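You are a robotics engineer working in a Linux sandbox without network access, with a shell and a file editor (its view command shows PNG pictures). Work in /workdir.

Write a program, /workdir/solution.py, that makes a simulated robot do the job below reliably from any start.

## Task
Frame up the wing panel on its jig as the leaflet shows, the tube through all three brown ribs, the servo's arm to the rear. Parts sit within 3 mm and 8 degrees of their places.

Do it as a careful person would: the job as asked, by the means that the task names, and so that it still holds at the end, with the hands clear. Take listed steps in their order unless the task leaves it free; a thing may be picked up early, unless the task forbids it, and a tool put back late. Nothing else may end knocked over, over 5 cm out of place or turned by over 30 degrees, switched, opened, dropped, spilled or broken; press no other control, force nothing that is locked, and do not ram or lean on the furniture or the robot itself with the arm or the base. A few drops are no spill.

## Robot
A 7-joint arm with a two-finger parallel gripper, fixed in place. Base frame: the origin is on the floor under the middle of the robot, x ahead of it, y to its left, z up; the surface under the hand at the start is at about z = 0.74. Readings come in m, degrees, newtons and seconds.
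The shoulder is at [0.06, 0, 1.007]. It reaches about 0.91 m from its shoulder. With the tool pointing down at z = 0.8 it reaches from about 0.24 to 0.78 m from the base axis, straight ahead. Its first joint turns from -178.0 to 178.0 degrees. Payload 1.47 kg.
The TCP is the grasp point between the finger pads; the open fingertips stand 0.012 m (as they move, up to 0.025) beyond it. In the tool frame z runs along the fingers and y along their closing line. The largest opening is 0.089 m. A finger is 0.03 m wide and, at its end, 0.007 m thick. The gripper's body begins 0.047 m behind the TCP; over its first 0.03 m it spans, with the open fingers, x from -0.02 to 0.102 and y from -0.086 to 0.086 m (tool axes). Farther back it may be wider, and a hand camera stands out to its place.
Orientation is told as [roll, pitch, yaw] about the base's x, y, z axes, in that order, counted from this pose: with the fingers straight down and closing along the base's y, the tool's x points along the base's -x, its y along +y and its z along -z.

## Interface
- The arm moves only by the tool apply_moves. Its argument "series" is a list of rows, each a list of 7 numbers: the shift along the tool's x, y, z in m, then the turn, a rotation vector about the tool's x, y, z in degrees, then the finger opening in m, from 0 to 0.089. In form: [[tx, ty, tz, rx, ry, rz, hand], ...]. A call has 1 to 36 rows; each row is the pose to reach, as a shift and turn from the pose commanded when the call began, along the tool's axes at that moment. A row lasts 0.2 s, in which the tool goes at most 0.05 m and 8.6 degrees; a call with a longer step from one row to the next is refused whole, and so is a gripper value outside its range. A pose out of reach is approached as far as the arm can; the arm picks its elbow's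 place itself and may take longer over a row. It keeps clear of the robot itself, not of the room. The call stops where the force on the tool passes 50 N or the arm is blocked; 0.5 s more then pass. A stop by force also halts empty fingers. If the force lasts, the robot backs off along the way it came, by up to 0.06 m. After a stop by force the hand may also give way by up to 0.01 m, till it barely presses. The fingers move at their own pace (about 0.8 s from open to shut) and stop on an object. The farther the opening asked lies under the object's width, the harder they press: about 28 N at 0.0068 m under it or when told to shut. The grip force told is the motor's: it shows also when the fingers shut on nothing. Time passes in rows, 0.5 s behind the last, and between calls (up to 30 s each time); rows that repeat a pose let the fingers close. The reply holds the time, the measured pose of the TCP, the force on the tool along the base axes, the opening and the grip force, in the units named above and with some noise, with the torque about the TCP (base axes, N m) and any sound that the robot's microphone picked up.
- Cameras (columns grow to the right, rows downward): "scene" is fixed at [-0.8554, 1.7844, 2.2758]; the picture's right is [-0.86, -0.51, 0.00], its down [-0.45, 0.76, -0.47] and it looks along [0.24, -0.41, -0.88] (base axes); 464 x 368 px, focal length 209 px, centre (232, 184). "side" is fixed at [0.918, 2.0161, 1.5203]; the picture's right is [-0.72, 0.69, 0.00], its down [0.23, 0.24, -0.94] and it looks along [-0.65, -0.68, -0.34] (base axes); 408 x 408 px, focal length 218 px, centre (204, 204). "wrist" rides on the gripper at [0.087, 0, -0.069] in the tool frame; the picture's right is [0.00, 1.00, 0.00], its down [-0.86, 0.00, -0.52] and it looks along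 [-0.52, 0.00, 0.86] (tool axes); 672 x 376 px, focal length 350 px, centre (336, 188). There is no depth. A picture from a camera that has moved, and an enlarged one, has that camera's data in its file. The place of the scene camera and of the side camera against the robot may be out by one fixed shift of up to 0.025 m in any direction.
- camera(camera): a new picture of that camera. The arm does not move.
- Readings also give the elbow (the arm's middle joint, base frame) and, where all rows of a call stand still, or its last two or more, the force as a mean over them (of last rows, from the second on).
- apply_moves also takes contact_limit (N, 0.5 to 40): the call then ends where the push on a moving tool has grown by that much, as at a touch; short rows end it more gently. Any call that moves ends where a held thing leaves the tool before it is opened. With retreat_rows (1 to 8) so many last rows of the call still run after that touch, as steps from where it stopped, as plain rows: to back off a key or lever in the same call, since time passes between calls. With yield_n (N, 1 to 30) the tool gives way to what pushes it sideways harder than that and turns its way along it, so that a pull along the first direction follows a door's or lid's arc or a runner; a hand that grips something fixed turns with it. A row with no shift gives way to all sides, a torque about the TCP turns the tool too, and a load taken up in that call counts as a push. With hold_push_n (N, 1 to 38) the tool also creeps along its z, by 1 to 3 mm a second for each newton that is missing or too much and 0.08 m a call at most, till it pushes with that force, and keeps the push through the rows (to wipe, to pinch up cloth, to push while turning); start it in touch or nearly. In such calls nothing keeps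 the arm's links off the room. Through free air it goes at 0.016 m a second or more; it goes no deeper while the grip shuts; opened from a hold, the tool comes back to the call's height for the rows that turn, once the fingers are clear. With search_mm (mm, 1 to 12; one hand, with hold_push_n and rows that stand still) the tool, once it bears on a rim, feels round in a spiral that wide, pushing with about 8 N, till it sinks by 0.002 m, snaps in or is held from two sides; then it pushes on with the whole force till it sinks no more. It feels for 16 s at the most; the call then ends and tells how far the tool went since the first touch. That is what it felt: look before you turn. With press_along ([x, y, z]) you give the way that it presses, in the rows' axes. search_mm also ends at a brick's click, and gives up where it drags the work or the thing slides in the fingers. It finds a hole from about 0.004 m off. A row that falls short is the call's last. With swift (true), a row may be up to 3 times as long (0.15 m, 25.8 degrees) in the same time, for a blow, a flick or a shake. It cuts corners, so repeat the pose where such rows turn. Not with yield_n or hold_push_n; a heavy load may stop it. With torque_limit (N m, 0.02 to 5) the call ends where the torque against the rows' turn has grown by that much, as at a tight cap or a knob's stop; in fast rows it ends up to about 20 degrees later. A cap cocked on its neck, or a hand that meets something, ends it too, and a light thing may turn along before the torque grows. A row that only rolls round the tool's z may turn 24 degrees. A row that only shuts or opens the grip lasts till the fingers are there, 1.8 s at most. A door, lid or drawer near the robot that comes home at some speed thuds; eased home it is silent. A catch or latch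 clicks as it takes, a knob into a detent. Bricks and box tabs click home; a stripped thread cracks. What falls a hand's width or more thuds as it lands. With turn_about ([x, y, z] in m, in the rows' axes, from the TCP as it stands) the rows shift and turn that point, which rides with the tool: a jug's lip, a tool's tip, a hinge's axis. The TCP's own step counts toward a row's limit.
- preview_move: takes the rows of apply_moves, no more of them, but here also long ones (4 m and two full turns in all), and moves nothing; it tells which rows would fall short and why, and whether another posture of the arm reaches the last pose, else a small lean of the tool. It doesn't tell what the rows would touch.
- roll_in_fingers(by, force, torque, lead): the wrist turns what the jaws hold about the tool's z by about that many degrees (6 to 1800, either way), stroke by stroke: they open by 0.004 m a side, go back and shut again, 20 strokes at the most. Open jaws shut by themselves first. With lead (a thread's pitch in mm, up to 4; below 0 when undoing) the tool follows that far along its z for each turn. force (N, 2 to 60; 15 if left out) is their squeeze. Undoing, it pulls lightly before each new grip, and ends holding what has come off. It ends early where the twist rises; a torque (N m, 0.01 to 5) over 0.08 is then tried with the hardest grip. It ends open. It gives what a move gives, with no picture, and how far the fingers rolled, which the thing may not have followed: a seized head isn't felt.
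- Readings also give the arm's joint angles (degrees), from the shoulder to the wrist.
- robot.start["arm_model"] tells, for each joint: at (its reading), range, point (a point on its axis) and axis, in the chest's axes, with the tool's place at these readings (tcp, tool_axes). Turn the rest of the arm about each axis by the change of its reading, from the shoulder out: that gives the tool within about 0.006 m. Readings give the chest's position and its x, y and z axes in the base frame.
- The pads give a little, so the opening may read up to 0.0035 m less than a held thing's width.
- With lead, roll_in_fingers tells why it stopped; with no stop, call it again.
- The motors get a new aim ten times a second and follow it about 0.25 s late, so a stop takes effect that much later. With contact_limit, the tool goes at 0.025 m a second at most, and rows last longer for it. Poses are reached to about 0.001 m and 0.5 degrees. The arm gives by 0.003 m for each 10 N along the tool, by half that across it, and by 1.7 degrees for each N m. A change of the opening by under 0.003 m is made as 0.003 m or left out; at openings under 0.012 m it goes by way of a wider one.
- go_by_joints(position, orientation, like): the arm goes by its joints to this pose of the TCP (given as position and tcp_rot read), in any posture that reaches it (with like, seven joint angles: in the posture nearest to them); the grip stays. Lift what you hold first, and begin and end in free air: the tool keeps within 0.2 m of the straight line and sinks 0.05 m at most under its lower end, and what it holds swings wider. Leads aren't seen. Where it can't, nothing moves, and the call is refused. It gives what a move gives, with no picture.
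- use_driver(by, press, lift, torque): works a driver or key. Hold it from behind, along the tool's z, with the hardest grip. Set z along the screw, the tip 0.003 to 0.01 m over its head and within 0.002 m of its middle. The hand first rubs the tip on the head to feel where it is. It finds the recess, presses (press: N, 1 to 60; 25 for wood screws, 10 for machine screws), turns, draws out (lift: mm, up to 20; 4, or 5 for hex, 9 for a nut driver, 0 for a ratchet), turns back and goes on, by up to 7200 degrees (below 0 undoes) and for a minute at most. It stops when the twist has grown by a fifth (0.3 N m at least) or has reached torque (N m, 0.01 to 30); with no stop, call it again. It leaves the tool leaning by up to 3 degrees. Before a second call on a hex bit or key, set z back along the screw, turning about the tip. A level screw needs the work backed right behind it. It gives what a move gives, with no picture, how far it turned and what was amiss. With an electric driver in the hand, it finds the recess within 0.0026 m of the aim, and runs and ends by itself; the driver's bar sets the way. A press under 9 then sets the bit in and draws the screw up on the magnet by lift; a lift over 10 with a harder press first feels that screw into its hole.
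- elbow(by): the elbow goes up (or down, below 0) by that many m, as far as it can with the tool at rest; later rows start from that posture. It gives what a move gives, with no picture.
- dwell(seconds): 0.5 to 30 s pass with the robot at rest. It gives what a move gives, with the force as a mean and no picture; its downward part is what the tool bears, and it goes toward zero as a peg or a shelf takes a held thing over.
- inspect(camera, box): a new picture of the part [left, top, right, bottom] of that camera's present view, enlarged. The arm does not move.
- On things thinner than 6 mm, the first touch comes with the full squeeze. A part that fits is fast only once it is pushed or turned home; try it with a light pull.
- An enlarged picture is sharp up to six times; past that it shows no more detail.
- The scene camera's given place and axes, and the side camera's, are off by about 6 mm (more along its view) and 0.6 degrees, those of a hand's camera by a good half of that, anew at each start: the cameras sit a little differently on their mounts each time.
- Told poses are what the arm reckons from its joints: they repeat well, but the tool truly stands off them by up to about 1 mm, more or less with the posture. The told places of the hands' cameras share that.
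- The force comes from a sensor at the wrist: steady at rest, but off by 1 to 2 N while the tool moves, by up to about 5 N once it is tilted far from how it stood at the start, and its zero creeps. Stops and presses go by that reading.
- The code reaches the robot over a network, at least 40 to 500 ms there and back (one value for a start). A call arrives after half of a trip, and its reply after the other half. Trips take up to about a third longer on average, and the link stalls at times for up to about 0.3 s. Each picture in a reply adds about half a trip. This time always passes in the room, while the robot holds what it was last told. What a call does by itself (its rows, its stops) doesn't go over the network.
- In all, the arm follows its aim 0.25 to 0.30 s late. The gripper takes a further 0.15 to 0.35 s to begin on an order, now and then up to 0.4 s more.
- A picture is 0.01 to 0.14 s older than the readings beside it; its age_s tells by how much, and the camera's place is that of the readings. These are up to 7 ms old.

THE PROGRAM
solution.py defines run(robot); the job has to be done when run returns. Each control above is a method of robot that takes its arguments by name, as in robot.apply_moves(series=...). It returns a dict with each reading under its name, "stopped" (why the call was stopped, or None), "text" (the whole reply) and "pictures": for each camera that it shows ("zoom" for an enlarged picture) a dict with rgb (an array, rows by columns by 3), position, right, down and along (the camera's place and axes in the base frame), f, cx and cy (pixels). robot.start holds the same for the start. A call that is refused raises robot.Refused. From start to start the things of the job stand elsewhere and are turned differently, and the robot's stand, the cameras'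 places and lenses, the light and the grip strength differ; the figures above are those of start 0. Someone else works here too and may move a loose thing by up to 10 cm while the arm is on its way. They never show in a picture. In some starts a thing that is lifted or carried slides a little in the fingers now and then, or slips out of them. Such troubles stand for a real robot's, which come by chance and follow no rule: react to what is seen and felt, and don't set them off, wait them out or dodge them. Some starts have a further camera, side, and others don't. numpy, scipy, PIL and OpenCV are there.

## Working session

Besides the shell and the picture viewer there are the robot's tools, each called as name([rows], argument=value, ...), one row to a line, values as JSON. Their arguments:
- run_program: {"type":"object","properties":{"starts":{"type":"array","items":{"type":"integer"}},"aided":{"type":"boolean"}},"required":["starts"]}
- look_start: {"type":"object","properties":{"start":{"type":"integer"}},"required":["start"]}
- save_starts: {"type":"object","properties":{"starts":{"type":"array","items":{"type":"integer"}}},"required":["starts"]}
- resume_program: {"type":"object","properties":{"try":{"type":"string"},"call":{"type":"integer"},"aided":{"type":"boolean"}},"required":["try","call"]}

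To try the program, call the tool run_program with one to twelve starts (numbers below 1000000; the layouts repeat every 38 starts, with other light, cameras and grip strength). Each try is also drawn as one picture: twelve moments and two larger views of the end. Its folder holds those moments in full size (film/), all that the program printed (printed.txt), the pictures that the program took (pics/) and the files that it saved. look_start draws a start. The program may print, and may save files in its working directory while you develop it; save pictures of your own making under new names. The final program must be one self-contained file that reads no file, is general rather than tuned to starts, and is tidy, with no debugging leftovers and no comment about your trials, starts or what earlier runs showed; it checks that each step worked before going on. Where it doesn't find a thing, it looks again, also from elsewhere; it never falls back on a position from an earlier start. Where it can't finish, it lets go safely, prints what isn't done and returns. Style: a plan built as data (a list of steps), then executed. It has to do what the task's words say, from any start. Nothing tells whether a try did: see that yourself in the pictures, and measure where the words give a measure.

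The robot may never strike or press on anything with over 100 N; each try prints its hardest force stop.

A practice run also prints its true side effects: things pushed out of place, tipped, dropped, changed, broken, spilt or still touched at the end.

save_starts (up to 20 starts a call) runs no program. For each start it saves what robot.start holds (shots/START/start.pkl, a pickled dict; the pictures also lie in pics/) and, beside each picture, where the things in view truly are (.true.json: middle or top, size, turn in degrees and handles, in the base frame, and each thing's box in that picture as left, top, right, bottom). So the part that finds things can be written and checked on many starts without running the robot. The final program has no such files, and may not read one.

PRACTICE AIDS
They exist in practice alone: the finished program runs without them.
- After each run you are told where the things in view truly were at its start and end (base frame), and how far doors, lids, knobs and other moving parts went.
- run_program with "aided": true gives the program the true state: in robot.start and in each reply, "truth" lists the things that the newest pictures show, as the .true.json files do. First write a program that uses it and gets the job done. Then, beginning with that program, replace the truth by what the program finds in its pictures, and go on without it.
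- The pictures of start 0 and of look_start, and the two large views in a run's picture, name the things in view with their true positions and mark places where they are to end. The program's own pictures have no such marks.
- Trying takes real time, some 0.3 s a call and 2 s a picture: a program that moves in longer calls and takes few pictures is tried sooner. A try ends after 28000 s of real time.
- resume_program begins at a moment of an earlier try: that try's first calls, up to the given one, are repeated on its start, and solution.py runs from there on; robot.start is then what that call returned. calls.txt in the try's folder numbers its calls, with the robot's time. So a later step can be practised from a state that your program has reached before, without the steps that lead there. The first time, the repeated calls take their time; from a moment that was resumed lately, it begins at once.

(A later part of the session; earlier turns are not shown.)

View /tmp/a.png

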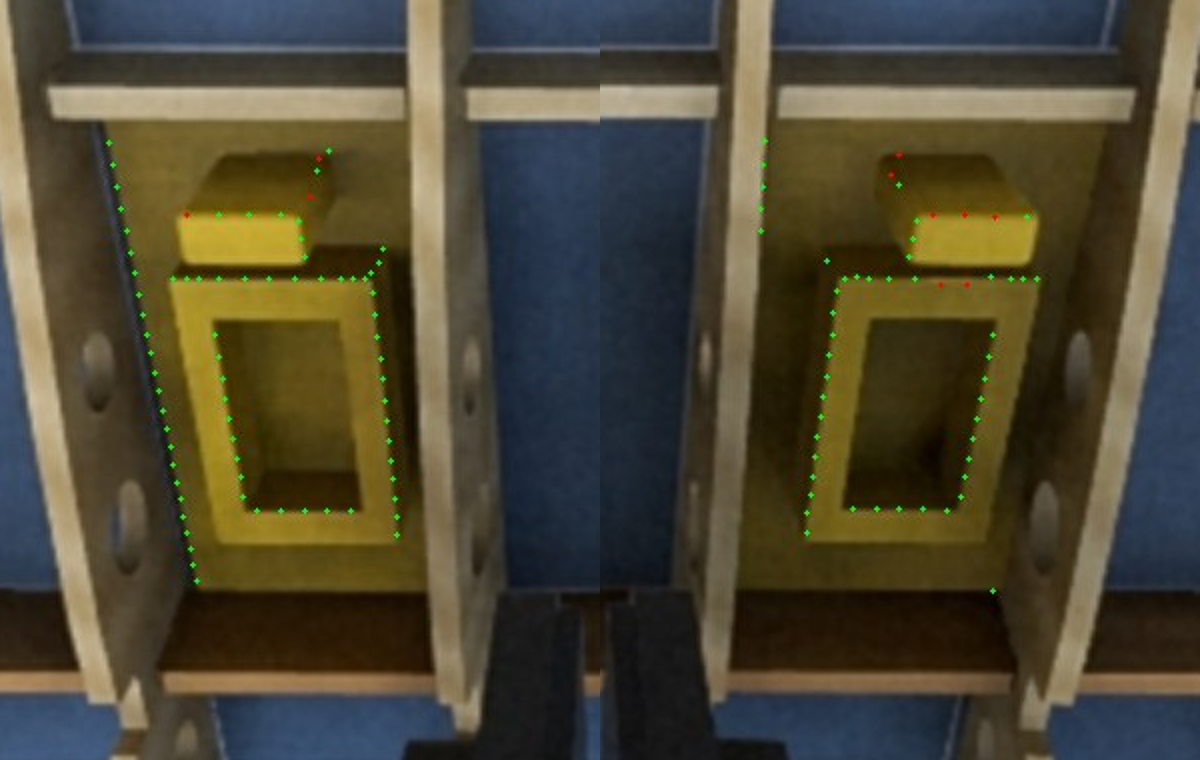

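```bash
cd /workdir/dev; wc -l src/*; cat src/50_job.py
```

```text
   72 src/10_geom.py
  210 src/20_shapes.py
  290 src/30_vision.py
  144 src/40_arm.py
  569 src/50_job.py
 1285 total


# ---------------------------------------------------------------- the job

TABLE = 740         # about the height of the table in the base frame
FRONT = (-170, -10)  # the middle of the free strip of the mat, where the loose parts lie
TRIES = 6
FALLEN = 42         # a part that is rolled by more than this counts as fallen over


@dataclass(eq=False)
class Part:
    name: str
    shape: Shape
    home: np.ndarray     # where the kit's racks hold it, in the jig's frame; None if it has no rack of its own
    place: np.ndarray    # where it belongs, in the jig's frame or in that of its base
    holds: list          # where on it the fingertips may meet, with y as their closing line; the best first
    width: float         # what the pads have between them
    way: list = ()       # the poses, relative to its place, by which it comes down to its guides
    feelers: list = ((0, 0),)  # the offsets at which it is offered to them
    strokes: list = ()   # how far it is rubbed to and fro where it sticks on their rim
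    press: float = 7     # the most force that it gets, in N
    seated: float = 2.5  # borne no higher than this over its place, it is inside its guides
    short: float = 2.5   # how far over a hold the fingertips may come to a stop
    base: "Part" = None

    def __eq__(self, other):
        """A part stays the same one, however it is to be held and wherever it is to go."""
        return isinstance(other, Part) and self.name == other.name

    def __hash__(self):
        return hash(self.name)

    @property
    def long(self):
        return self.shape.size[0] > 200

    @property
    def loose(self):
        return self.shape in (MOUNT, SERVO)


class Builder:
    def __init__(self, robot, parts):
        self.arm = Arm(robot)
        self.eye = Eye(self.arm)
        self.jig = None
        self.lying = {part: part.home for part in parts}  # where each part was last known, in the jig's frame
        self.held = None                                  # the pose of the held part in the tool's frame
        self.fumbles = Counter()                          # how often each hold on a part has failed

    # ---- getting to know the bench

    def find_jig(self):
        """Looks from the start, then from above each blue patch, then round the table."""
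        view = self.eye.view(self.arm.robot.start["pictures"]["wrist"])
        lookouts = [apply(at(yaw=yaw), (520, 0, 0))[:2] for yaw in (0, -40, 40, -80, 80)]
        _, middle = spot_jig(view, TABLE - 2 * MAT)
        for _ in range(10):
            if middle is None and not lookouts:
                break
            x, y = lookouts.pop(0) if middle is None else middle
            self.arm.swing(self.eye.stance((x, y, TABLE), 400, np.degrees(np.arctan2(y, x)), -20))
            view = self.eye.look()
            pose, seen = spot_jig(view, TABLE - 2 * MAT)
            if pose is not None:
                self.jig = pose
                return
            middle = seen if seen is not None and norm(seen - (x, y)) > 30 else None
        raise Trouble("the jig is not to be seen")

    def calibrate(self):
        """Finds the camera's seat and colour cast and the jig's pose from views of the jig all round."""
        sights, seats = [], []
        for y, distance, yaw, pitch in ((0, 270, 0, -25), (110, 190, 0, -10), (-110, 190, 0, -10), (0, 200, 0, -30),
                                        (0, 200, 0, 5), (0, 210, 90, -25), (0, 210, 90, 10), (0, 210, -90, 10),
                                        (0, 210, -90, -25)):
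            self.arm.swing(self.eye.stance(apply(self.jig, (0, y, 0)), distance, heading(self.jig) + yaw, pitch))
            view = self.eye.look()
            seats.append(gap(self.eye.seat, inv(self.arm.pose) @ view.told))
            found = fit_jig([view], self.jig, rough=12)
            if found.share > 0.7:
                sights.append((view, inv(view.pose) @ found.pose))
                self.jig = found.pose
        if len(sights) < 6:
            raise Trouble("the jig's plan cannot be made out")

        def misses(step):
            jig = self.jig @ twist(step[6:])
            return np.concatenate([gap(jig, view.told @ twist(step) @ seen) * (1, 1, 1, 5, 5, 5)
                                   for view, seen in sights])

        step = np.zeros(12)
        for width in (20, 1):
            step = solve(misses, (5, 5, 5, 1, 1, 1) * 2, step, width)
        self.jig = self.jig @ twist(step[6:])
        self.eye.mounting = twist(step)
        self.eye.seat = self.eye.seat @ twist(np.mean(seats, 0))
        view, seen = sights[0]
        spots = view.pixels([(x, y - 20, 0) for x in (-50, 10, 45, 70) for y in STATIONS[:-1]], view.pose @ seen)
        columns, rows = spots[view.inside(spots)].astype(int).T
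        blue = np.median(view.rgb[rows, columns], 0) / JIG_BLUE
        self.eye.balance = blue.mean() / blue

    def sort_ribs(self):
        """Tells the brown ribs in the racks from the pale ones."""
        racks = [at(*rack, MAT) for rack in RIB_RACKS]
        points, _ = RIB.skin(200, np.random.default_rng(0))
        tints = [[] for _ in racks]
        for spots in ([(-100, 300), (30, 300)], [(-100, 230), (30, 230)], [(-100, 360), (30, 360)]):
            for view in self.overlook(spots):
                for tint, rack in zip(tints, racks):
                    seen = apply(self.jig @ rack, points)
                    columns, rows = np.int32(view.pixels(seen[view.clear(seen, [])]).round()).T
                    r, g, _ = view.rgb[rows, columns].T
                    tint += list((g / (r + 1))[view.shows("wood")[rows, columns]])
            paleness = np.array([np.median(tint) if len(tint) > 30 else np.nan for tint in tints])
            ranked = np.sort(paleness)
            if np.isfinite(ranked[-1]) and ranked[3] - ranked[2] > 0.08:
                for tone, slots in (("brown", paleness <= ranked[2]), ("pale", paleness > ranked[2])):
                    ribs = [part for part in self.lying if part.name.startswith(tone)]
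                    self.lying.update(zip(ribs, np.array(racks)[slots]))
                return
        raise Trouble("the racks do not show three brown ribs and six pale ones")

    # ---- getting about

    def others(self, part):
        """The (solid, pose) of all that is known to be on the bench besides this part."""
        return [(fixture, self.jig) for fixture in FIXTURES] + [
            (coat, self.jig @ pose) for other, pose in self.lying.items() if other != part and pose is not None
            for coat in other.shape.coats]

    def headroom(self, part=None):
        """A height over the jig that is well clear of all but this part."""
        tops = [apply(pose, coat.corners)[:, 2].max() for other, pose in self.lying.items()
                if other != part and pose is not None for coat in other.shape.coats]
        return max(20, *tops) + 16

    def aloft(self, tool, height):
        """This pose of the tool, raised or lowered till the fingertips are that high over the jig."""
        tips = apply(inv(self.jig) @ tool, (0, 0, finger_length(self.arm.opening)))
        return at(z=height - tips[2]) @ tool

    def cruise(self, tool, height=None, **options):
        """Goes up, over and down to this pose of the tool, with the fingertips at least that high on the way."""
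        height = height or max(48, self.headroom())
        if self.aloft(self.arm.pose, height)[2, 3] > self.arm.pose[2, 3] + 3:
            self.arm.go(self.aloft(self.arm.pose, height), pace=12, rest=0)
        if self.aloft(tool, height)[2, 3] > tool[2, 3] + 3:
            self.arm.travel(self.aloft(tool, height), **options)
            self.arm.go(tool, pace=12)
        else:
            self.arm.travel(tool, **options)

    def carry(self, part, pose):
        """Lifts the held part and carries it gently to over this pose."""
        height = self.headroom(part) + part.holds[0][2, 3]
        self.arm.rise(12, pace=4, rest=0)
        self.cruise(self.aloft(pose @ inv(self.held), height), height, pace=12, turn=4)

    # ---- finding parts

    def overlook(self, spots):
        """Wide pictures from over these spots."""
        views = []
        for spot in spots:
            stance = self.eye.stance(apply(self.jig, (*np.clip(spot, (-220, -380), (130, 380)), MAT)), 240, heading(self.jig), -12, above=10)
            self.cruise(self.arm.within_reach(stance), 90)
            views.append(self.eye.look())
        return views

    def survey(self, part, pose):
        """Close pictures of a part from either side."""
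        spot = pose @ at(*part.shape.middle)
        yaw = heading(spot) if not part.loose else heading(self.jig)
        yaw += 180 * (abs(self.arm.wrist_turn(at(*spot[:3, 3], yaw) @ DOWN)) > 120)
        reach = {True: [(-220, -40), (-220, 40), (0, 40), (0, -40)], False: [(-10, -40), (-10, 40)]}[part.long]
        if part.shape is TUBE:
            reach = [(-60, -40), (-60, 40), (10, 40)]
        views = []
        for x, y in reach:
            tool = self.aloft(at(*spot[:3, 3], yaw) @ at(x, y) @ DOWN, max(48, self.headroom()))
            self.cruise(self.arm.within_reach(tool))
            views.append(self.eye.look())
        return views

    def measure(self, part, guesses):
        """Fits a part in close pictures, from the best of these guesses. Gives its pose, or None."""
        shape, others = part.shape, self.others(part)
        self.lying[part] = inv(self.jig) @ guesses[0]
        views = self.survey(part, guesses[0])
        found = max((fit_shape(views, shape, guess, slack(shape, 2.5, 0.01 if shape in BARS else 4), (4, 2, 1, 0.7),
                               others, at(*shape.middle)) for guess in guesses), key=lambda found: found.worth)
        if found.share < 0.55 or found.count < 30:
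            return None
        self.lying[part] = inv(fit_jig(views, self.jig, [*others, (shape, found.pose)]).pose) @ found.pose
        return found.pose

    def search(self, part):
        """Looks for a part round where it was last known, then farther afield, then all over the mat."""
        shape, others, last = part.shape, self.others(part), self.lying[part]
        near = np.array(FRONT if last is None else last[:2, 3])
        for spots in (near + [(-35, -80), (35, -80), (35, 80), (-35, 80)],
                      near + [(-90, 170), (-90, 0), (-90, -170), (90, -170), (90, 0), (90, 170)],
                      [(-140, -300), (50, -300), (50, -100), (-140, -100), (-140, 100), (50, 100), (50, 300), (-140, 300)]):
            views = self.overlook(spots)
            poses = [pose for pose in hunt(views, shape, self.jig, others)
                     if part.loose or pose[:3, 0] @ (self.jig @ last)[:3, 0] > 0]
            fits = [fit_shape(views, shape, pose, slack(shape, 4, 12), (4, 2, 1, 0.7), others, at(*shape.middle))
                    for pose in poses]
            best = max(fits, key=lambda found: found.worth, default=None)
            if best and best.share > 0.4:
                level = shape is TUBE or shape in BARS and abs(roll_of(best.pose)) < 20
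                guess = unrolled(best.pose, shape.middle) if level else best.pose
                pose = self.measure(part, [guess, guess @ shape.turned(yaw=180)] if part.loose else [guess])
                if pose is not None:
                    return pose
        raise Trouble("it is not to be seen")

    def find_ends(self, part, pose):
        """Looks along the whole of a long part, which may have been taken for a stretch of itself."""
        spots = apply(inv(self.jig) @ pose, [(x, 0, 0) for x in (-170, -60, 60, 170)])[:, :2]
        spots += apply(at(yaw=heading(inv(self.jig) @ pose)), (0, 30, 0))[:2]
        shift = lengthwise(self.overlook(spots), part.shape, pose, self.jig, self.others(part))
        guesses = [pose @ at(shift)]
        if abs(roll_of(pose)) > FALLEN:
            guesses.append(guesses[0] @ part.shape.turned(roll=180))
        again = self.measure(part, guesses)
        return guesses[0] if again is None else again

    def locate(self, part):
        pose = None if self.lying[part] is None else self.measure(part, [self.jig @ self.lying[part]])
        return self.search(part) if pose is None else pose

    def place_of(self, part):
        if part.base is None:
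            return part.place
        base = self.lying[part.base]
        return at(*base[:2, 3], 0, heading(base)) @ part.place

    def error(self, part):
        """How far a part's middle lies from its place, or its turn, with 8 degrees counting as 3 mm."""
        middle = at(*part.shape.middle)
        off = gap(self.place_of(part) @ middle, self.lying[part] @ middle)
        return max(norm(off[:3]), norm(off[3:]) * 3 / 8)

    # ---- taking parts

    def clashes(self, part, tool, opening):
        """How many points of the open fingers would be inside something else."""
        points = np.array(list(product(np.linspace(-15, 15, 13), np.r_[-7.5:0.1:2.5] - opening / 2,
                                       finger_length(part.width) - np.r_[0:30:5])))
        points = np.vstack([points, points * (1, -1, 1)])
        return sum(other.contains(apply(inv(place) @ tool, points)).sum() for other, place in self.others(part))

    def hand(self, part, pose, hold, lean):
        """The tool's pose for this hold on a part, and the part's pose in the tool's frame."""
        spot = pose @ hold
        if abs(roll_of(spot)) < 6:
            spot = unrolled(spot)
        if part.loose and abs(spot[2, 0]) < 0.07:
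            spot = at(*spot[:3, 3], heading(spot), 0, roll_of(spot))
        hand = at(z=15 * abs(np.sin(np.radians(lean))), pitch=-lean) @ DOWN @ at(z=-finger_length(part.width))
        return spot @ hand, inv(hold @ hand)

    def grasp(self, part, pose, then):
        """The rank of the hold, the lean and the opening that suit a part at this pose, which is to go to then."""
        options = []
        for (rank, hold), room in product(enumerate(part.holds), (11, 5)):
            leans = (lean for lean in range(30) if self.arm.reaches(at(z=60) @ self.hand(part, pose, hold, lean)[0]))
            lean = next(leans, 0)
            tool, held = self.hand(part, pose, hold, lean)
            turn = max(abs(self.arm.wrist_turn(tool)), abs(self.arm.wrist_turn(then @ inv(held))))
            cost = 5 * self.clashes(part, tool, part.width + room) + rank - room / 2 + max(turn - 120, 0) / 5
            options.append((cost + 20 * self.fumbles[part, rank], rank, lean, part.width + room))
        return min(options)[1:]

    def take(self, part, pose):
        """Shuts the fingers on a part, after a last look from just over it."""
        arm, shape = self.arm, part.shape
        rank, lean, arm.opening = self.grasp(part, pose, self.jig @ self.place_of(part))
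        hold = part.holds[rank]
        self.fumbles[part, rank] += 1
        self.cruise(self.hand(part, pose, hold, lean)[0] @ at(z=-25))
        arm.tare()
        last = fit_shape([self.eye.look()], shape, pose, (0.05 if part.long else 1, 1, 0.05, 0.05, 0.05, 1),
                         (2, 1, 0.7), self.others(part), inv(pose) @ unrolled(pose))
        if last.share < 0.4 and (last.count or abs(hold[0, 3]) < 50):
            raise Trouble("it is not where it was")
        tool, held = self.hand(part, last.pose, hold, lean)
        if arm.move(tool @ at(z=-6), pace=5, contact_limit=6):
            arm.move(tool, pace=2, contact_limit=6)
        x, _, z, _, pitch, _ = gap(arm.pose, tool)
        if z > part.short:
            raise Trouble("the fingers met something on the way down")
        arm.grip(SHUT)
        arm.wait()
        if abs(arm.width - part.width) > 1.5:
            raise Trouble("the fingers did not get hold of it")
        self.held = at(x, 0, z, pitch=pitch) @ held
        self.fumbles[part, rank] -= 1

    # ---- putting parts in

    def sight(self, part):
        """Carries the held part to beside its place and sees both from there. Gives the place in the base frame."""
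        aside = at(y=45 if part.shape is MOUNT else 15)
        self.carry(part, self.jig @ self.place_of(part) @ aside)
        self.arm.wait()
        self.arm.tare()
        view, others = self.eye.look(), self.others(part)
        spread = (0.5 if part.loose else 0.01, 0.7, 0.01, 0.01, 0.01, 0.5)
        found = fit_shape([view], part.shape, view.tool @ self.held, spread, (2, 1, 0.7), others, part.holds[0])
        self.held = inv(view.tool) @ found.pose
        return fit_jig([view], self.jig, [*others, (part.shape, found.pose)]).pose @ self.place_of(part)

    def sink(self, part, pose):
        """Lowers the held part to pose, giving way sideways, till something bears it. Tells how high it stays."""
        arm, goal = self.arm, (pose @ inv(self.held))[:3, 3]
        for _ in range(40):
            left, push = goal - arm.pose[:3, 3], arm.push()
            if push[2] > min(part.press, 5 + 2 * (left[2] < -2)) or left[2] > 5:
                break
            aside = 0.15 * push[:2] if norm(push) > 1 else 0.6 * left[:2]
            arm.nudge((*aside, -2 if push[2] < 0.3 * part.press else -1.2))
        arm.relax()
        return -left[2]

    def stroke(self, part, pose):
        """Slides the held part to pose on what bears it. Tells whether it "drops", is "blocked" or "arrives"."""
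        arm, goal = self.arm, (pose @ inv(self.held))[:3, 3]
        for _ in range(24):
            left, push = goal - arm.pose[:3, 3], arm.push()
            way = unit(left[:2])
            if left[2] > 1.2:
                return "drops"
            if norm(left[:2]) < 0.6:
                return "arrives"
            if push[:2] @ way < -part.press:
                break
            arm.nudge((*(1.2 * way), np.clip(0.4 * (push[2] - 0.7 * part.press), -2, 1)))
        return "blocked"

    def rub(self, part, pose):
        """Rubs the held part to and fro about pose. Tells whether it "drops", is "caught" from two sides or "free"."""
        for x, y in part.strokes:
            there = self.stroke(part, pose @ at(x, y))
            back = there if there == "drops" else self.stroke(part, pose @ at(-x, -y))
            if back == "drops":
                return "drops"
            if there == back == "blocked":
                self.arm.relax()
                return "caught"
        return "free"

    def settle(self, part, aim):
        """Works the held part down to aim. Tells whether it is inside its guides, where it can be left."""
        def here(height):
            return at(*((self.arm.pose @ self.held)[:2, 3] - aim[:2, 3]), height) @ aim

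        height, outcome = self.sink(part, aim), "drops"
        for _ in range(3):
            if height > part.seated and outcome == "drops":
                outcome = self.rub(part, here(height))
                height = self.sink(part, here(0)) if outcome == "drops" else height
        return height <= part.seated or outcome != "free"

    def lower(self, part):
        """Sets the held part down into its guides. If it stands in them already, it is not lifted out."""
        arm, way = self.arm, part.way
        off = gap(self.place_of(part), self.lying[part])
        if norm(off[:2]) < 4 and off[2] < way[-1][2, 3] and norm(off[3:]) < 10:
            place, way = arm.pose @ self.held @ inv(self.lying[part]) @ self.place_of(part), [at(z=off[2] + 2)]
        else:
            place = self.sight(part)
            arm.go(at(z=(arm.pose @ self.held)[2, 3] - place[2, 3]) @ place @ inv(self.held), pace=8, rest=0)
        for tries, offset in enumerate(part.feelers):
            aim = place @ at(*offset)
            if tries:
                arm.rise(2)
            for stop in way:
                if not arm.move(aim @ stop @ inv(self.held), pace=4, turn=4, rest=2, contact_limit=5):
                    break
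            if self.settle(part, aim):
                self.held = inv(arm.pose) @ aim
                return
        raise Trouble("it does not go into its place")

    def thread(self, part):
        """Pushes the held tube through the root ribs, feeling about for a hole where its tip meets a rib."""
        arm, outside = self.arm, at(-104)
        depth, *aside = apply(inv(part.place) @ self.lying[part], (75, 0, 0)) - (75, 0, 0)
        if norm(aside) < 4 and depth > -100:
            place = arm.pose @ self.held @ inv(self.lying[part]) @ part.place
        else:
            place = self.sight(part)
            start = place @ outside @ inv(self.held)
            arm.go(at(z=arm.pose[2, 3] - start[2, 3]) @ start, pace=12, rest=0)
            if not arm.move(place @ outside @ at(-6) @ inv(self.held), pace=5, contact_limit=5):
                raise Trouble("it met something on the way down")
            arm.go(start, pace=2)
        for offset in part.feelers:
            line = place @ at(0, *offset)
            depth = (inv(line) @ arm.pose @ self.held)[0, 3]
            for back in (2, 1):
                arm.go(line @ at(depth - back) @ inv(self.held), pace=2, rest=0)
            if arm.move(line @ inv(self.held), pace=2, contact_limit=5):
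                return
        arm.go(place @ outside @ at(-4) @ inv(self.held), pace=4)
        raise Trouble("it does not go through the ribs")

    def set_down(self, part, pose):
        """Puts the held part down where it needs no guiding."""
        self.carry(part, self.jig @ pose)
        self.arm.wait()
        self.arm.tare()
        self.arm.move(at(z=3) @ self.jig @ pose @ inv(self.held), pace=4, rest=2, contact_limit=4)
        self.sink(part, self.jig @ pose)

    def let_go(self, part, room=7):
        """Opens the fingers and lifts them away. The part counts as lying where they left it."""
        arm = self.arm
        if self.held is not None:
            self.lying[part] = inv(self.jig) @ arm.pose @ self.held
            self.held = None
        if arm.opening == SHUT:
            arm.grip(max(arm.width + room, 12))
        arm.go(arm.pose @ at(z=-25), pace=6, rest=0)

    def recover(self, part):
        """Frees the hand after a mishap: what it still holds goes back to where it came from."""
        if self.held is not None and self.arm.width > 1.2:
            try:
                self.set_down(part, self.lying[part] if part.home is None else part.home)
            except Trouble as trouble:
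                print(f"{part.name}: {trouble}")
        self.let_go(part)

    def turn_up(self, part, pose):
        """Lays the servo, which has fallen on its side, on the free mat, and turns it upright there by its lugs."""
        side, spot = np.sign(roll_of(pose)), at(*FRONT, MAT)
        upright = at(yaw=90 + 90 * side)
        flat = upright @ at(z=5.8, roll=90 * side)
        for holds, place in (([at(0, y, z, yaw) for z in (1.5, 5) for y in (9, 11) for yaw in (90, -90)], flat),
                             ([at(0, 3, 15.2, -90, -62)], upright)):
            task = replace(part, holds=[inv(flat) @ hold for hold in holds], width=31.8, place=spot @ place, base=None)
            self.take(task, pose)
            self.set_down(task, task.place)
            self.let_go(task, 18)
            pose = self.locate(part)
            if norm(gap(self.jig @ task.place, pose)[3:]) > 30:
                raise Trouble("it did not stay as it was put down")
        return pose

    def tip_up(self, part, pose):
        """Lays a rib or spar that has fallen flat on an empty rack, and tips it off that between the open fingers."""
        arm, side, width = self.arm, np.sign(roll_of(pose)), part.shape.size[2]
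        racks, xs, balance = (SPAR_RACKS, (-20, 20, -60, 60), 0.48 * width) if part.long else (RIB_RACKS, [-14], 9.6)
        holds = [at(x, -4.5 * side, width / 2, roll=-90 * side) for x in xs]
        task = replace(part, holds=holds, width=width, short=5)
        middle, cage = balance - width / 2, width + 3.5
        taken = [spot[:2, 3] for other, spot in self.lying.items() if other != part and spot is not None]

        def hindrance(rack):
            tool = self.jig @ at(*rack, MAT) @ at(xs[0], side * (middle + 5), 1) @ DOWN @ at(z=-finger_length(cage))
            return self.clashes(task, tool, cage + 24) + 1e4 * (norm(np.subtract(taken, rack), axis=1).min() < 10)

        rack = at(*min(racks, key=hindrance), MAT)
        task.place = rack @ at(0, side * balance, 11.5, roll=90 * side)
        self.take(task, pose @ part.shape.turned(roll=90 * side - roll_of(pose)))
        self.set_down(task, task.place)
        self.lying[part], self.held = task.place, None
        arm.grip(cage)
        arm.wait()
        arm.tare()
        arm.move(at(z=-12) @ arm.pose, pace=2, contact_limit=2)
        start = at(z=0.7) @ arm.pose
        for across in (middle + 10.5, 12 - cage / 2, 9.5):
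            arm.move(at(*(self.jig @ rack)[:3, 1] * side * (across - middle)) @ start, pace=1.5, rest=2, contact_limit=6)
        self.lying[part] = rack @ at(0, side * 9.5)
        arm.grip(SHUT)
        self.let_go(part)
        return self.locate(part)

    def install(self, part, put):
        """Puts a part in its place and looks at it there, again and again till it sits."""
        for tries in range(TRIES + 1):
            try:
                pose = self.locate(part)
                if self.error(part) < (2.2 if tries < TRIES else 3):
                    return
                if tries == TRIES:
                    break
                if part.long and tries:
                    pose = self.find_ends(part, pose)
                if abs(roll_of(pose)) > FALLEN and part.shape is SERVO:
                    pose = self.turn_up(part, pose)
                if abs(roll_of(pose)) > FALLEN and part.shape in PLATES:
                    pose = self.tip_up(part, pose)
                if abs(roll_of(pose)) > FALLEN:
                    raise Trouble("it has fallen over")
                self.take(part, pose)
                put(self, part)
                self.let_go(part)
            except Trouble as trouble:
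                print(f"{part.name}: {trouble}")
                self.recover(part)
        raise Trouble("it does not sit in its place")

    def withdraw(self):
        if self.jig is not None:
            self.cruise(self.aloft(self.jig @ at(-120) @ DOWN, 160), 90)
        self.arm.grip(OPEN)


def make_plan():
    """The steps in the leaflet's order: a name, a method of the Builder, and its arguments."""
    def strip(name, shape, home, place, tips, width, entry, seated=2.5):
        holds = [at(x, 0, tip) for tip in tips for x in (-20, 20, -60, 60, -100, 100)]
        strokes = [(0, 2), (0, 4)] if shape is TOP_SPAR else [(2, 0), (0, 2), (4, 0), (0, 3.5), (8, 0)]
        return Part(name, shape, home, place, holds, width, [at(z=entry + 3), at(z=entry + 1)],
                    strokes=strokes, seated=seated), Builder.lower

    def rib(tone, station):
        holds = [at(x, 0, tip) for tip in (8, 11.5, 15, 18) for x in (3, -8, 14)]
        holds += [at(x, 0, tip) for x, tip in ((-55, 8), (55, 3), (-64, 8), (64, 3), (-70, 6), (70, 3))]
        return Part(f"{tone} rib at {station} mm", RIB, None, at(-4, station), holds, 3, [at(z=19), at(z=17)],
                    strokes=[(1.5, 0), (0, 1.5), (3, 0), (0, 2.5)], press=3.5), Builder.lower

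    tube = Part("tube", TUBE, at(-150, 110, -4, -90), at(-14, 140, 7.5, -90), [at(-62), at(-62, 0, 2)], 8,
                feelers=[(0, 0), *circle(0, 0, 0.8, 6), *circle(0, 0, 1.6, 10)])
    mount = Part("servo mount", MOUNT, None, at(-1, -60), [at(24.4, 0, tip, yaw) for tip in (14, 16.5) for yaw in (90, -90)], 5.6,
                 [at(0, -0.75, 36, roll=-30), at(0, -0.75, 17, roll=-30), at(z=11, roll=-10), at(z=5)],
                 [(0, 0), (0, 1.2), (0, -1.2), (1.2, 0), (-1.2, 0)], seated=6)
    servo = Part("servo", SERVO, None, at(-0.5, 0, 3), [at(0, 0, tip, yaw) for tip in (13, 16.5, 20) for yaw in (0, 180)], 12,
                 [at(z=13), at(z=11)], [(0, 0), *circle(0, 0, 0.8, 4), (0, 0), *circle(0, 0, 1.4, 8)], seated=6, base=mount)
    parts = [
        strip("tall spar", TALL_SPAR, at(*SPAR_RACKS[0], MAT), at(-36, 0, 0, -90), (3, 7), 3, 11),
        strip("low spar", LOW_SPAR, at(*SPAR_RACKS[1], MAT), at(34, 0, 0, -90), (3, 6), 3, 11),
        *[rib("pale", station) for station in STATIONS[:2:-1]],
        *[rib("brown", station) for station in STATIONS[2::-1]],
        (tube, Builder.thread),
        (mount, Builder.lower),
        (servo, Builder.lower),
        strip("trailing edge", TRAILING_EDGE, at(-20, -374, -2), at(71.3, 0, 0, -90), (-2.2, 0.2), 26, 11, 3.3),
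        strip("leading edge", LEADING_EDGE, at(-20, -328, -2), at(-71.9, 0, 0, -90), (1, 3), 11, 16),
        strip("top spar", TOP_SPAR, at(-20, -294, -2), at(-36, 0, 19, -90), (-1, 1.5), 8, 7),
    ]
    return [("find the jig", Builder.find_jig, ()),
            ("measure the jig", Builder.calibrate, ()),
            ("sort the ribs", Builder.sort_ribs, ()),
            *[(f"put in the {part.name}", Builder.install, (part, put)) for part, put in parts],
            ("clear the hand", Builder.withdraw, ())]


def run(robot):
    plan = make_plan()
    builder = Builder(robot, [arguments[0] for _, _, arguments in plan if arguments])
    for done, (name, action, arguments) in enumerate(plan):
        try:
            action(builder, *arguments)
        except Trouble as trouble:
            print(f"Could not {name}: {trouble}.")
            print("Not done:", "; ".join(step[0] for step in plan[done:]))
            with suppress(Trouble):
                builder.withdraw()
            return
    print("The wing panel is framed up.")
```

```bash
cd /workdir/dev; cat src/10_geom.py src/20_shapes.py
```

```text
"""Frames up the wing panel on its jig.

Lengths are in mm, angles in degrees, poses are 4 x 4 matrices. The jig's frame has its origin
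in the middle of the jig's top, x towards the trailing edge, y towards the root and z up.
"""
from collections import Counter
from contextlib import suppress
from dataclasses import dataclass, replace
from itertools import product

import cv2
import numpy as np
from numpy.linalg import inv, norm
from scipy.spatial import ConvexHull
from scipy.spatial.transform import Rotation


class Trouble(Exception):
    """Something did not work out."""


# ---------------------------------------------------------------- poses

def frame(axes, origin):
    pose = np.eye(4)
    pose[:3, :3], pose[:3, 3] = axes, origin
    return pose


def at(x=0.0, y=0.0, z=0.0, yaw=0.0, pitch=0.0, roll=0.0):
    return frame(Rotation.from_euler("xyz", [roll, pitch, yaw], degrees=True).as_matrix(), [x, y, z])


def twist(step):
    """The pose of a shift and a rotation vector."""
    return frame(Rotation.from_rotvec(step[3:6], degrees=True).as_matrix(), step[:3])


def gap(a, b):
    """The shift and rotation vector that lead from pose a to pose b, in a's axes."""
    step = inv(a) @ b
    return np.r_[step[:3, 3], Rotation.from_matrix(step[:3, :3]).as_rotvec(degrees=True)]


def apply(pose, points):
    return np.asarray(points, float) @ pose[:3, :3].T + pose[:3, 3]


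def unit(vectors):
    return vectors / np.maximum(norm(vectors, axis=-1, keepdims=True), 1e-9)


def heading(pose):
    return np.degrees(np.arctan2(pose[1, 0], pose[0, 0]))


def roll_of(pose):
    return np.degrees(np.arctan2(pose[2, 1], pose[2, 2]))


def unrolled(pose, about=(0, 0, 0)):
    """This pose, turned round its x axis through a point of its own till its y axis is level."""
    return pose @ at(*about, roll=-roll_of(pose)) @ inv(at(*about))


def wrap(angle):
    return (angle + 180) % 360 - 180


DOWN = at(roll=180)  # the fingers point down, the camera is on the +x side


# ---------------------------------------------------------------- shapes

def box(xs, ys, zs):
    return np.array([(x, y, z) for x in xs for y in ys for z in zs], float)


def plate(outline, half=1.5):
    """An x-z outline, thickened along y."""
    return np.array([(x, y, z) for x, z in outline for y in (-half, half)], float)


def bar(section, half=172):
    """A y-z section, drawn out along x."""
    return np.array([(x, y, z) for y, z in section for x in (-half, half)], float)


def circle(a, b, radius, corners=24):
    turns = np.linspace(0, 2 * np.pi, corners, endpoint=False)
    return np.c_[a + radius * np.cos(turns), b + radius * np.sin(turns)]


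def post(outline, low, high):
    """An x-y outline, drawn out along z."""
    return np.array([(x, y, z) for x, y in outline for z in (low, high)], float)


def dots(a, b, step):
    """Points spread along the segment from a to b, and its direction at each."""
    a, b = np.asarray(a, float), np.asarray(b, float)
    length = norm(b - a)
    count = max(int(length / step), 3 if length > 2.5 else 1)
    return a + np.outer((np.arange(count) + 0.5) / count, b - a), np.tile(unit(b - a), (count, 1))


class Solid:
    """A union of convex pieces that rays can be cast against."""

    def __init__(self, paint, pieces):
        faces = [np.unique(ConvexHull(piece).equations.round(5), axis=0) for piece in pieces]
        most = max(map(len, faces))
        self.faces = np.array([np.resize(planes, (most, 4)) for planes in faces])
        self.paint, self.pieces, self.hull = paint, pieces, self

    def hit(self, eye, points, swell=0.0):
        """Where the ray from eye through each point first enters: 1 at the point, inf for a miss."""
        slope = self.faces[..., :3] @ (points - eye).T
        height = (self.faces[..., :3] @ eye + self.faces[..., 3] - swell)[..., None]
        crossing = -height / np.where(abs(slope) < 1e-9, 1e-9, slope)
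        enter = np.where(slope <= -1e-9, crossing, 0).max(1)
        leave = np.where(slope > -1e-9, crossing, np.inf).min(1)
        return np.where(enter < leave, enter, np.inf).min(0)

    def contains(self, points):
        return (self.faces[..., :3] @ points.T + self.faces[..., 3:] < 0).all(1).any(0)


class Shape(Solid):
    """A part's solid with points along its edges, and trims in other paints. Its origin is under its middle."""

    def __init__(self, paint, pieces, trims=()):
        super().__init__(paint, pieces)
        self.coats, self.corners = [self, *trims], np.vstack(pieces)
        self.hull, self.size = Solid(paint, [self.corners]), np.ptp(self.corners, axis=0)
        self.middle = self.corners.min(0) + self.size / 2
        rows = []
        for piece in pieces:
            hull = ConvexHull(piece)
            for i, neighbours in enumerate(hull.neighbors):
                for k, j in enumerate(neighbours):
                    one, two = hull.equations[i, :3], hull.equations[j, :3]
                    if i < j and one @ two < 0.9999:
                        points, along = dots(*piece[np.delete(hull.simplices[i], k)], 2.5)
                        rows.append(np.c_[points, along, np.tile(np.r_[one, two], (len(points), 1))])
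        self.edges = np.vstack(rows).reshape(-1, 4, 3)

    def turned(self, **angles):
        """The pose in which it is turned about its middle."""
        return at(*self.middle, **angles) @ at(*-self.middle)

    def skin(self, count, dice):
        """Random points on the hull, with their normals."""
        hull = ConvexHull(self.corners)
        triangles = self.corners[hull.simplices]
        areas = norm(np.cross(triangles[:, 1] - triangles[:, 0], triangles[:, 2] - triangles[:, 0]), axis=1)
        picks = np.searchsorted(np.cumsum(areas) / areas.sum(), (np.arange(count) + 0.5) / count)
        return np.einsum("nk,nki->ni", dice.dirichlet((1, 1, 1), count), triangles[picks]), hull.equations[picks, :3]

    def outline(self, eye):
        """Points of the silhouette seen from eye, with their edge's and their outward direction."""
        points, along, one, two = self.edges.transpose(1, 0, 2)
        sight = eye - points
        rim = (one * sight).sum(1) * (two * sight).sum(1) < 0
        points, along, normal = points[rim], along[rim], (one + two)[rim]
        out = unit(np.cross(along, sight[rim]))
        out *= np.sign((out * normal).sum(1))[:, None]
        free = np.isinf(self.hit(eye, points + 0.15 * out)) & np.isinf(self.hit(eye, points + 0.8 * out))
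        return points[free], along[free], out[free]

    def creases(self, eye):
        """Points of the sharp edges between two faces that are both seen from eye."""
        points, along, one, two = self.edges.transpose(1, 0, 2)
        sight = unit(eye - points)
        sharp = (np.minimum((one * sight).sum(1), (two * sight).sum(1)) > 0.15) & ((one * two).sum(1) < 0.5)
        for face, other in ((one, two), (two, one)):
            sharp[sharp] = self.hit(eye, (points + 0.1 * face - 0.5 * other)[sharp]) > 1
        return points[sharp], along[sharp], (one - two)[sharp]


def rib_shape():
    return Shape("wood", [plate(outline) for outline in (
        [(-62, 0), (-62, 14), (-54, 20), (-44, 23.5), (-37, 24.4), (-36.2, 23.4), (-36.2, 0)],
        [(-36.2, 0), (-36.2, 19), (-33.75, 19), (-33.75, 0)],
        [(-33.75, 8.2), (-33.75, 19), (-30.25, 19), (-30.25, 8.2)],
        [(-30.25, 0), (-30.25, 19), (-27.8, 19), (-27.8, 0)],
        [(-27.8, 0), (-27.8, 24), (-27, 25), (-16, 24.8), (4, 22.5), (24, 19), (36.25, 15.7), (36.25, 0)],
        [(36.25, 6.2), (36.25, 15.7), (39.75, 14.8), (39.75, 6.2)],
        [(39.75, 0), (39.75, 14.8), (62, 9), (62, 0)])])


def spar_shape(height):
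    """A comb: a rail with teeth between the slots for the ribs."""
    stops = np.r_[-173.75, STATIONS, 173.75]
    teeth = [(a + 1.75, b - 1.75) for a, b in zip(stops, stops[1:])]
    return Shape("wood", [box((-172, 172), (-1.5, 1.5), (0, height / 2))] + [
        plate([(a, height / 2), (a, height - 1), (a + (a > -172), height),
               (b - (b < 172), height), (b, height - 1), (b, height / 2)]) for a, b in teeth])


STATIONS = np.arange(160, -161, -40)  # the ribs' places along the span, from the root on
MAT, TABLE_TOP = -12, -21             # the heights of the mat that the kit stands on, and of the table

RIB, TALL_SPAR, LOW_SPAR = rib_shape(), spar_shape(16), spar_shape(12)
TOP_SPAR = Shape("black", [box((-172, 172), (-4, 4), (0, 6))])
LEADING_EDGE = Shape("wood", [bar([(5.5, 0), (5.5, 14), (0, 12.2), (-4, 8.6), (-5.5, 5), (-5.3, 1.5), (-4, 0)])])
TRAILING_EDGE = Shape("wood", [bar([(-13, 0), (-13, 9), (13, 2.5), (13, 0)])])
TUBE = Shape("black", [bar(circle(0, 4, 4), 75)])
BARS = TOP_SPAR, LEADING_EDGE, TRAILING_EDGE, TUBE  # their outlines do not tell their roll
PLATES = RIB, TALL_SPAR, LOW_SPAR                   # they stand on an edge, and can fall flat
MOUNT = Shape("yellow", [box((-31.3, 31.3), (-17.5, 17.5), (0, 3)), box((21.6, 27.2), (-5.8, 5.8), (3, 20))]
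              + [box((-17.2, 16.2), (6.6 * side, 10.5 * side), (3, 12)) for side in (-1, 1)]
              + [box(xs, (-6.6, 6.6), (3, 12)) for xs in ((-17.2, -12.7), (11.7, 16.2))])
SERVO = Shape("black", [box((-11.4, 11.4), (-5.8, 5.8), (0, 23.5)), box((-15.9, 15.9), (-5.7, 5.7), (10.5, 12)),
                        post(circle(6, 0, 5.3, 12), 23.5, 27.7)],
              [Shape("white", [post([(x, y * side) for x, y in ((2.2, 1.7), (3.7, 3), (21, 2.1), (22.2, 1))
                                     for side in (-1, 1)], 28.1, 30)]),
               *[Shape("orange", [box((-9.1, 9.1), (5.9 * side, 6.1 * side), (12.3, 20.7))]) for side in (-1, 1)]])


def jig_lines():
    """The thin white lines of the plan on the jig."""
    lines = [((x, -170), (x, 170)) for x in (-76.9, 83.9)]
    lines += [((x, y - 35), (x, y - 5)) for x in (-66.15, -37.9, -34.2, 32.05, 36.05, 58.05) for y in STATIONS[:-1]]
    lines += [((a, y + side), (b, y + side)) for y in STATIONS[3:] for side in (-1.87, 1.87)
              for a, b in ((-63, -41), (-31, 29), (39, 55))]
    lines += [((a, y), (b, y)) for y in (-171.7, 172) for a, b in ((-75, -68), (60, 82))]
    return [np.vstack(rows) for rows in zip(*[dots((*a, 0), (*b, 0), 4) for a, b in lines])]


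def jig_borders():
    """The borders of the jig's blue: points, their directions, and the way out of the blue."""
    borders = [((-88, 190), (100, 190)), ((100, 190), (100, -190)), ((100, -190), (-100, -190)),
               ((-100, -190), (-100, 118)), ((-90, 122), (-90, 188)),
               ((-31, -76.2), (29.4, -76.2)), ((29.4, -76.2), (29.4, -43.8)),
               ((29.4, -43.8), (-31, -43.8)), ((-31, -43.8), (-31, -76.2))]
    borders += [((-60 * side - 4, y + 2.2 * side), (60 * side - 4, y + 2.2 * side))[::-1]
                for y in STATIONS[:3] for side in (-1, 1)]
    points, along = [np.vstack(rows) for rows in zip(*[dots((*a, 0), (*b, 0), 4) for a, b in borders])]
    return points, along, np.cross([0, 0, 1], along)


def blocks(spots, length, width, zs):
    return [box((x - length / 2, x + length / 2), (y - width / 2, y + width / 2), zs) for x, y in spots]


RIB_RACKS = [(-109, 227), (56, 264), (-109, 264), (56, 301), (-109, 301), (56, 338), (-109, 338), (56, 375),
             (-109, 375)]
SPAR_RACKS = [(-20, -226), (-20, -260)]
JIG_LINES, JIG_BORDERS = jig_lines(), jig_borders()
JIG_FITTINGS = Solid("wood", [
    *blocks(product((-36, 34), (-171.5, 171.5)), 18, 15, (0, 10)),
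    *blocks([*product((-80.5, 87.5), (-145, -60, 60, 145)), *product((-71.5, 67.5), (-175.5, 175.5))], 6, 6, (0, 9))])
FIXTURES = [  # all that the kit has besides its parts, in the jig's frame
    JIG_FITTINGS,
    Solid("blue", blocks([(0, 0)], 200, 380, (MAT, 0))),
    Solid("green", blocks([(-22, 0)], 356, 800, (TABLE_TOP, MAT))),
    Solid("yellow", blocks([(-1, -60)], 60.5, 32.5, (-0.1, 0))),
    Solid("wood", [*blocks([(-1, -60)], 60.5, 32.5, (-0.1, 0)), *blocks([(-95, 155)], 10, 70, (-0.1, 0)),
                   *blocks(product([-4], STATIONS[:3]), 124, 4.4, (-0.1, 0))]),
    Solid("wood", [*blocks([(x + block, y + side) for x, y in RIB_RACKS for block in (-49, 21) for side in (-4.5, 4.5)],
                           11, 5, (MAT, -2)),
                   *blocks([(x + block, y + side) for x, y in SPAR_RACKS for block in (-100, 100) for side in (-4.5, 4.5)],
                           11, 5, (MAT, -2)),
                   *blocks(product((-129, 88), [-336]), 8, 112, (MAT, -2)),
                   *blocks(product((-157.5, -142.5), (70, 150)), 7, 8, (MAT, 2)),
                   *blocks(product((-105.5, 105.5), (-155, 155)), 10, 30, (MAT, -2)),
                   *blocks(product([-14], (-195.5, 195.5)), 30, 10, (MAT, -2))])]


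def finger_length(opening):
    """How far the fingertips stand beyond the TCP."""
    return np.interp(opening, (0, 12, 26, 40, 60, 89), (23.7, 24.65, 24.8, 23.7, 20.65, 11.8))


def fingers(opening):
    """What the fingers hide, in the tool's frame."""
    tip, inner = finger_length(opening), opening / 2
    return Solid(None, [box(xs, (side * inner, side * (inner + thick)), (-60, tip - back)) for side in (-1, 1)
                        for xs, thick, back in (((-15, 15), 7.5, 0), ((-15, 15), 15, 12), ((-20, 20), 45, 26))])
```

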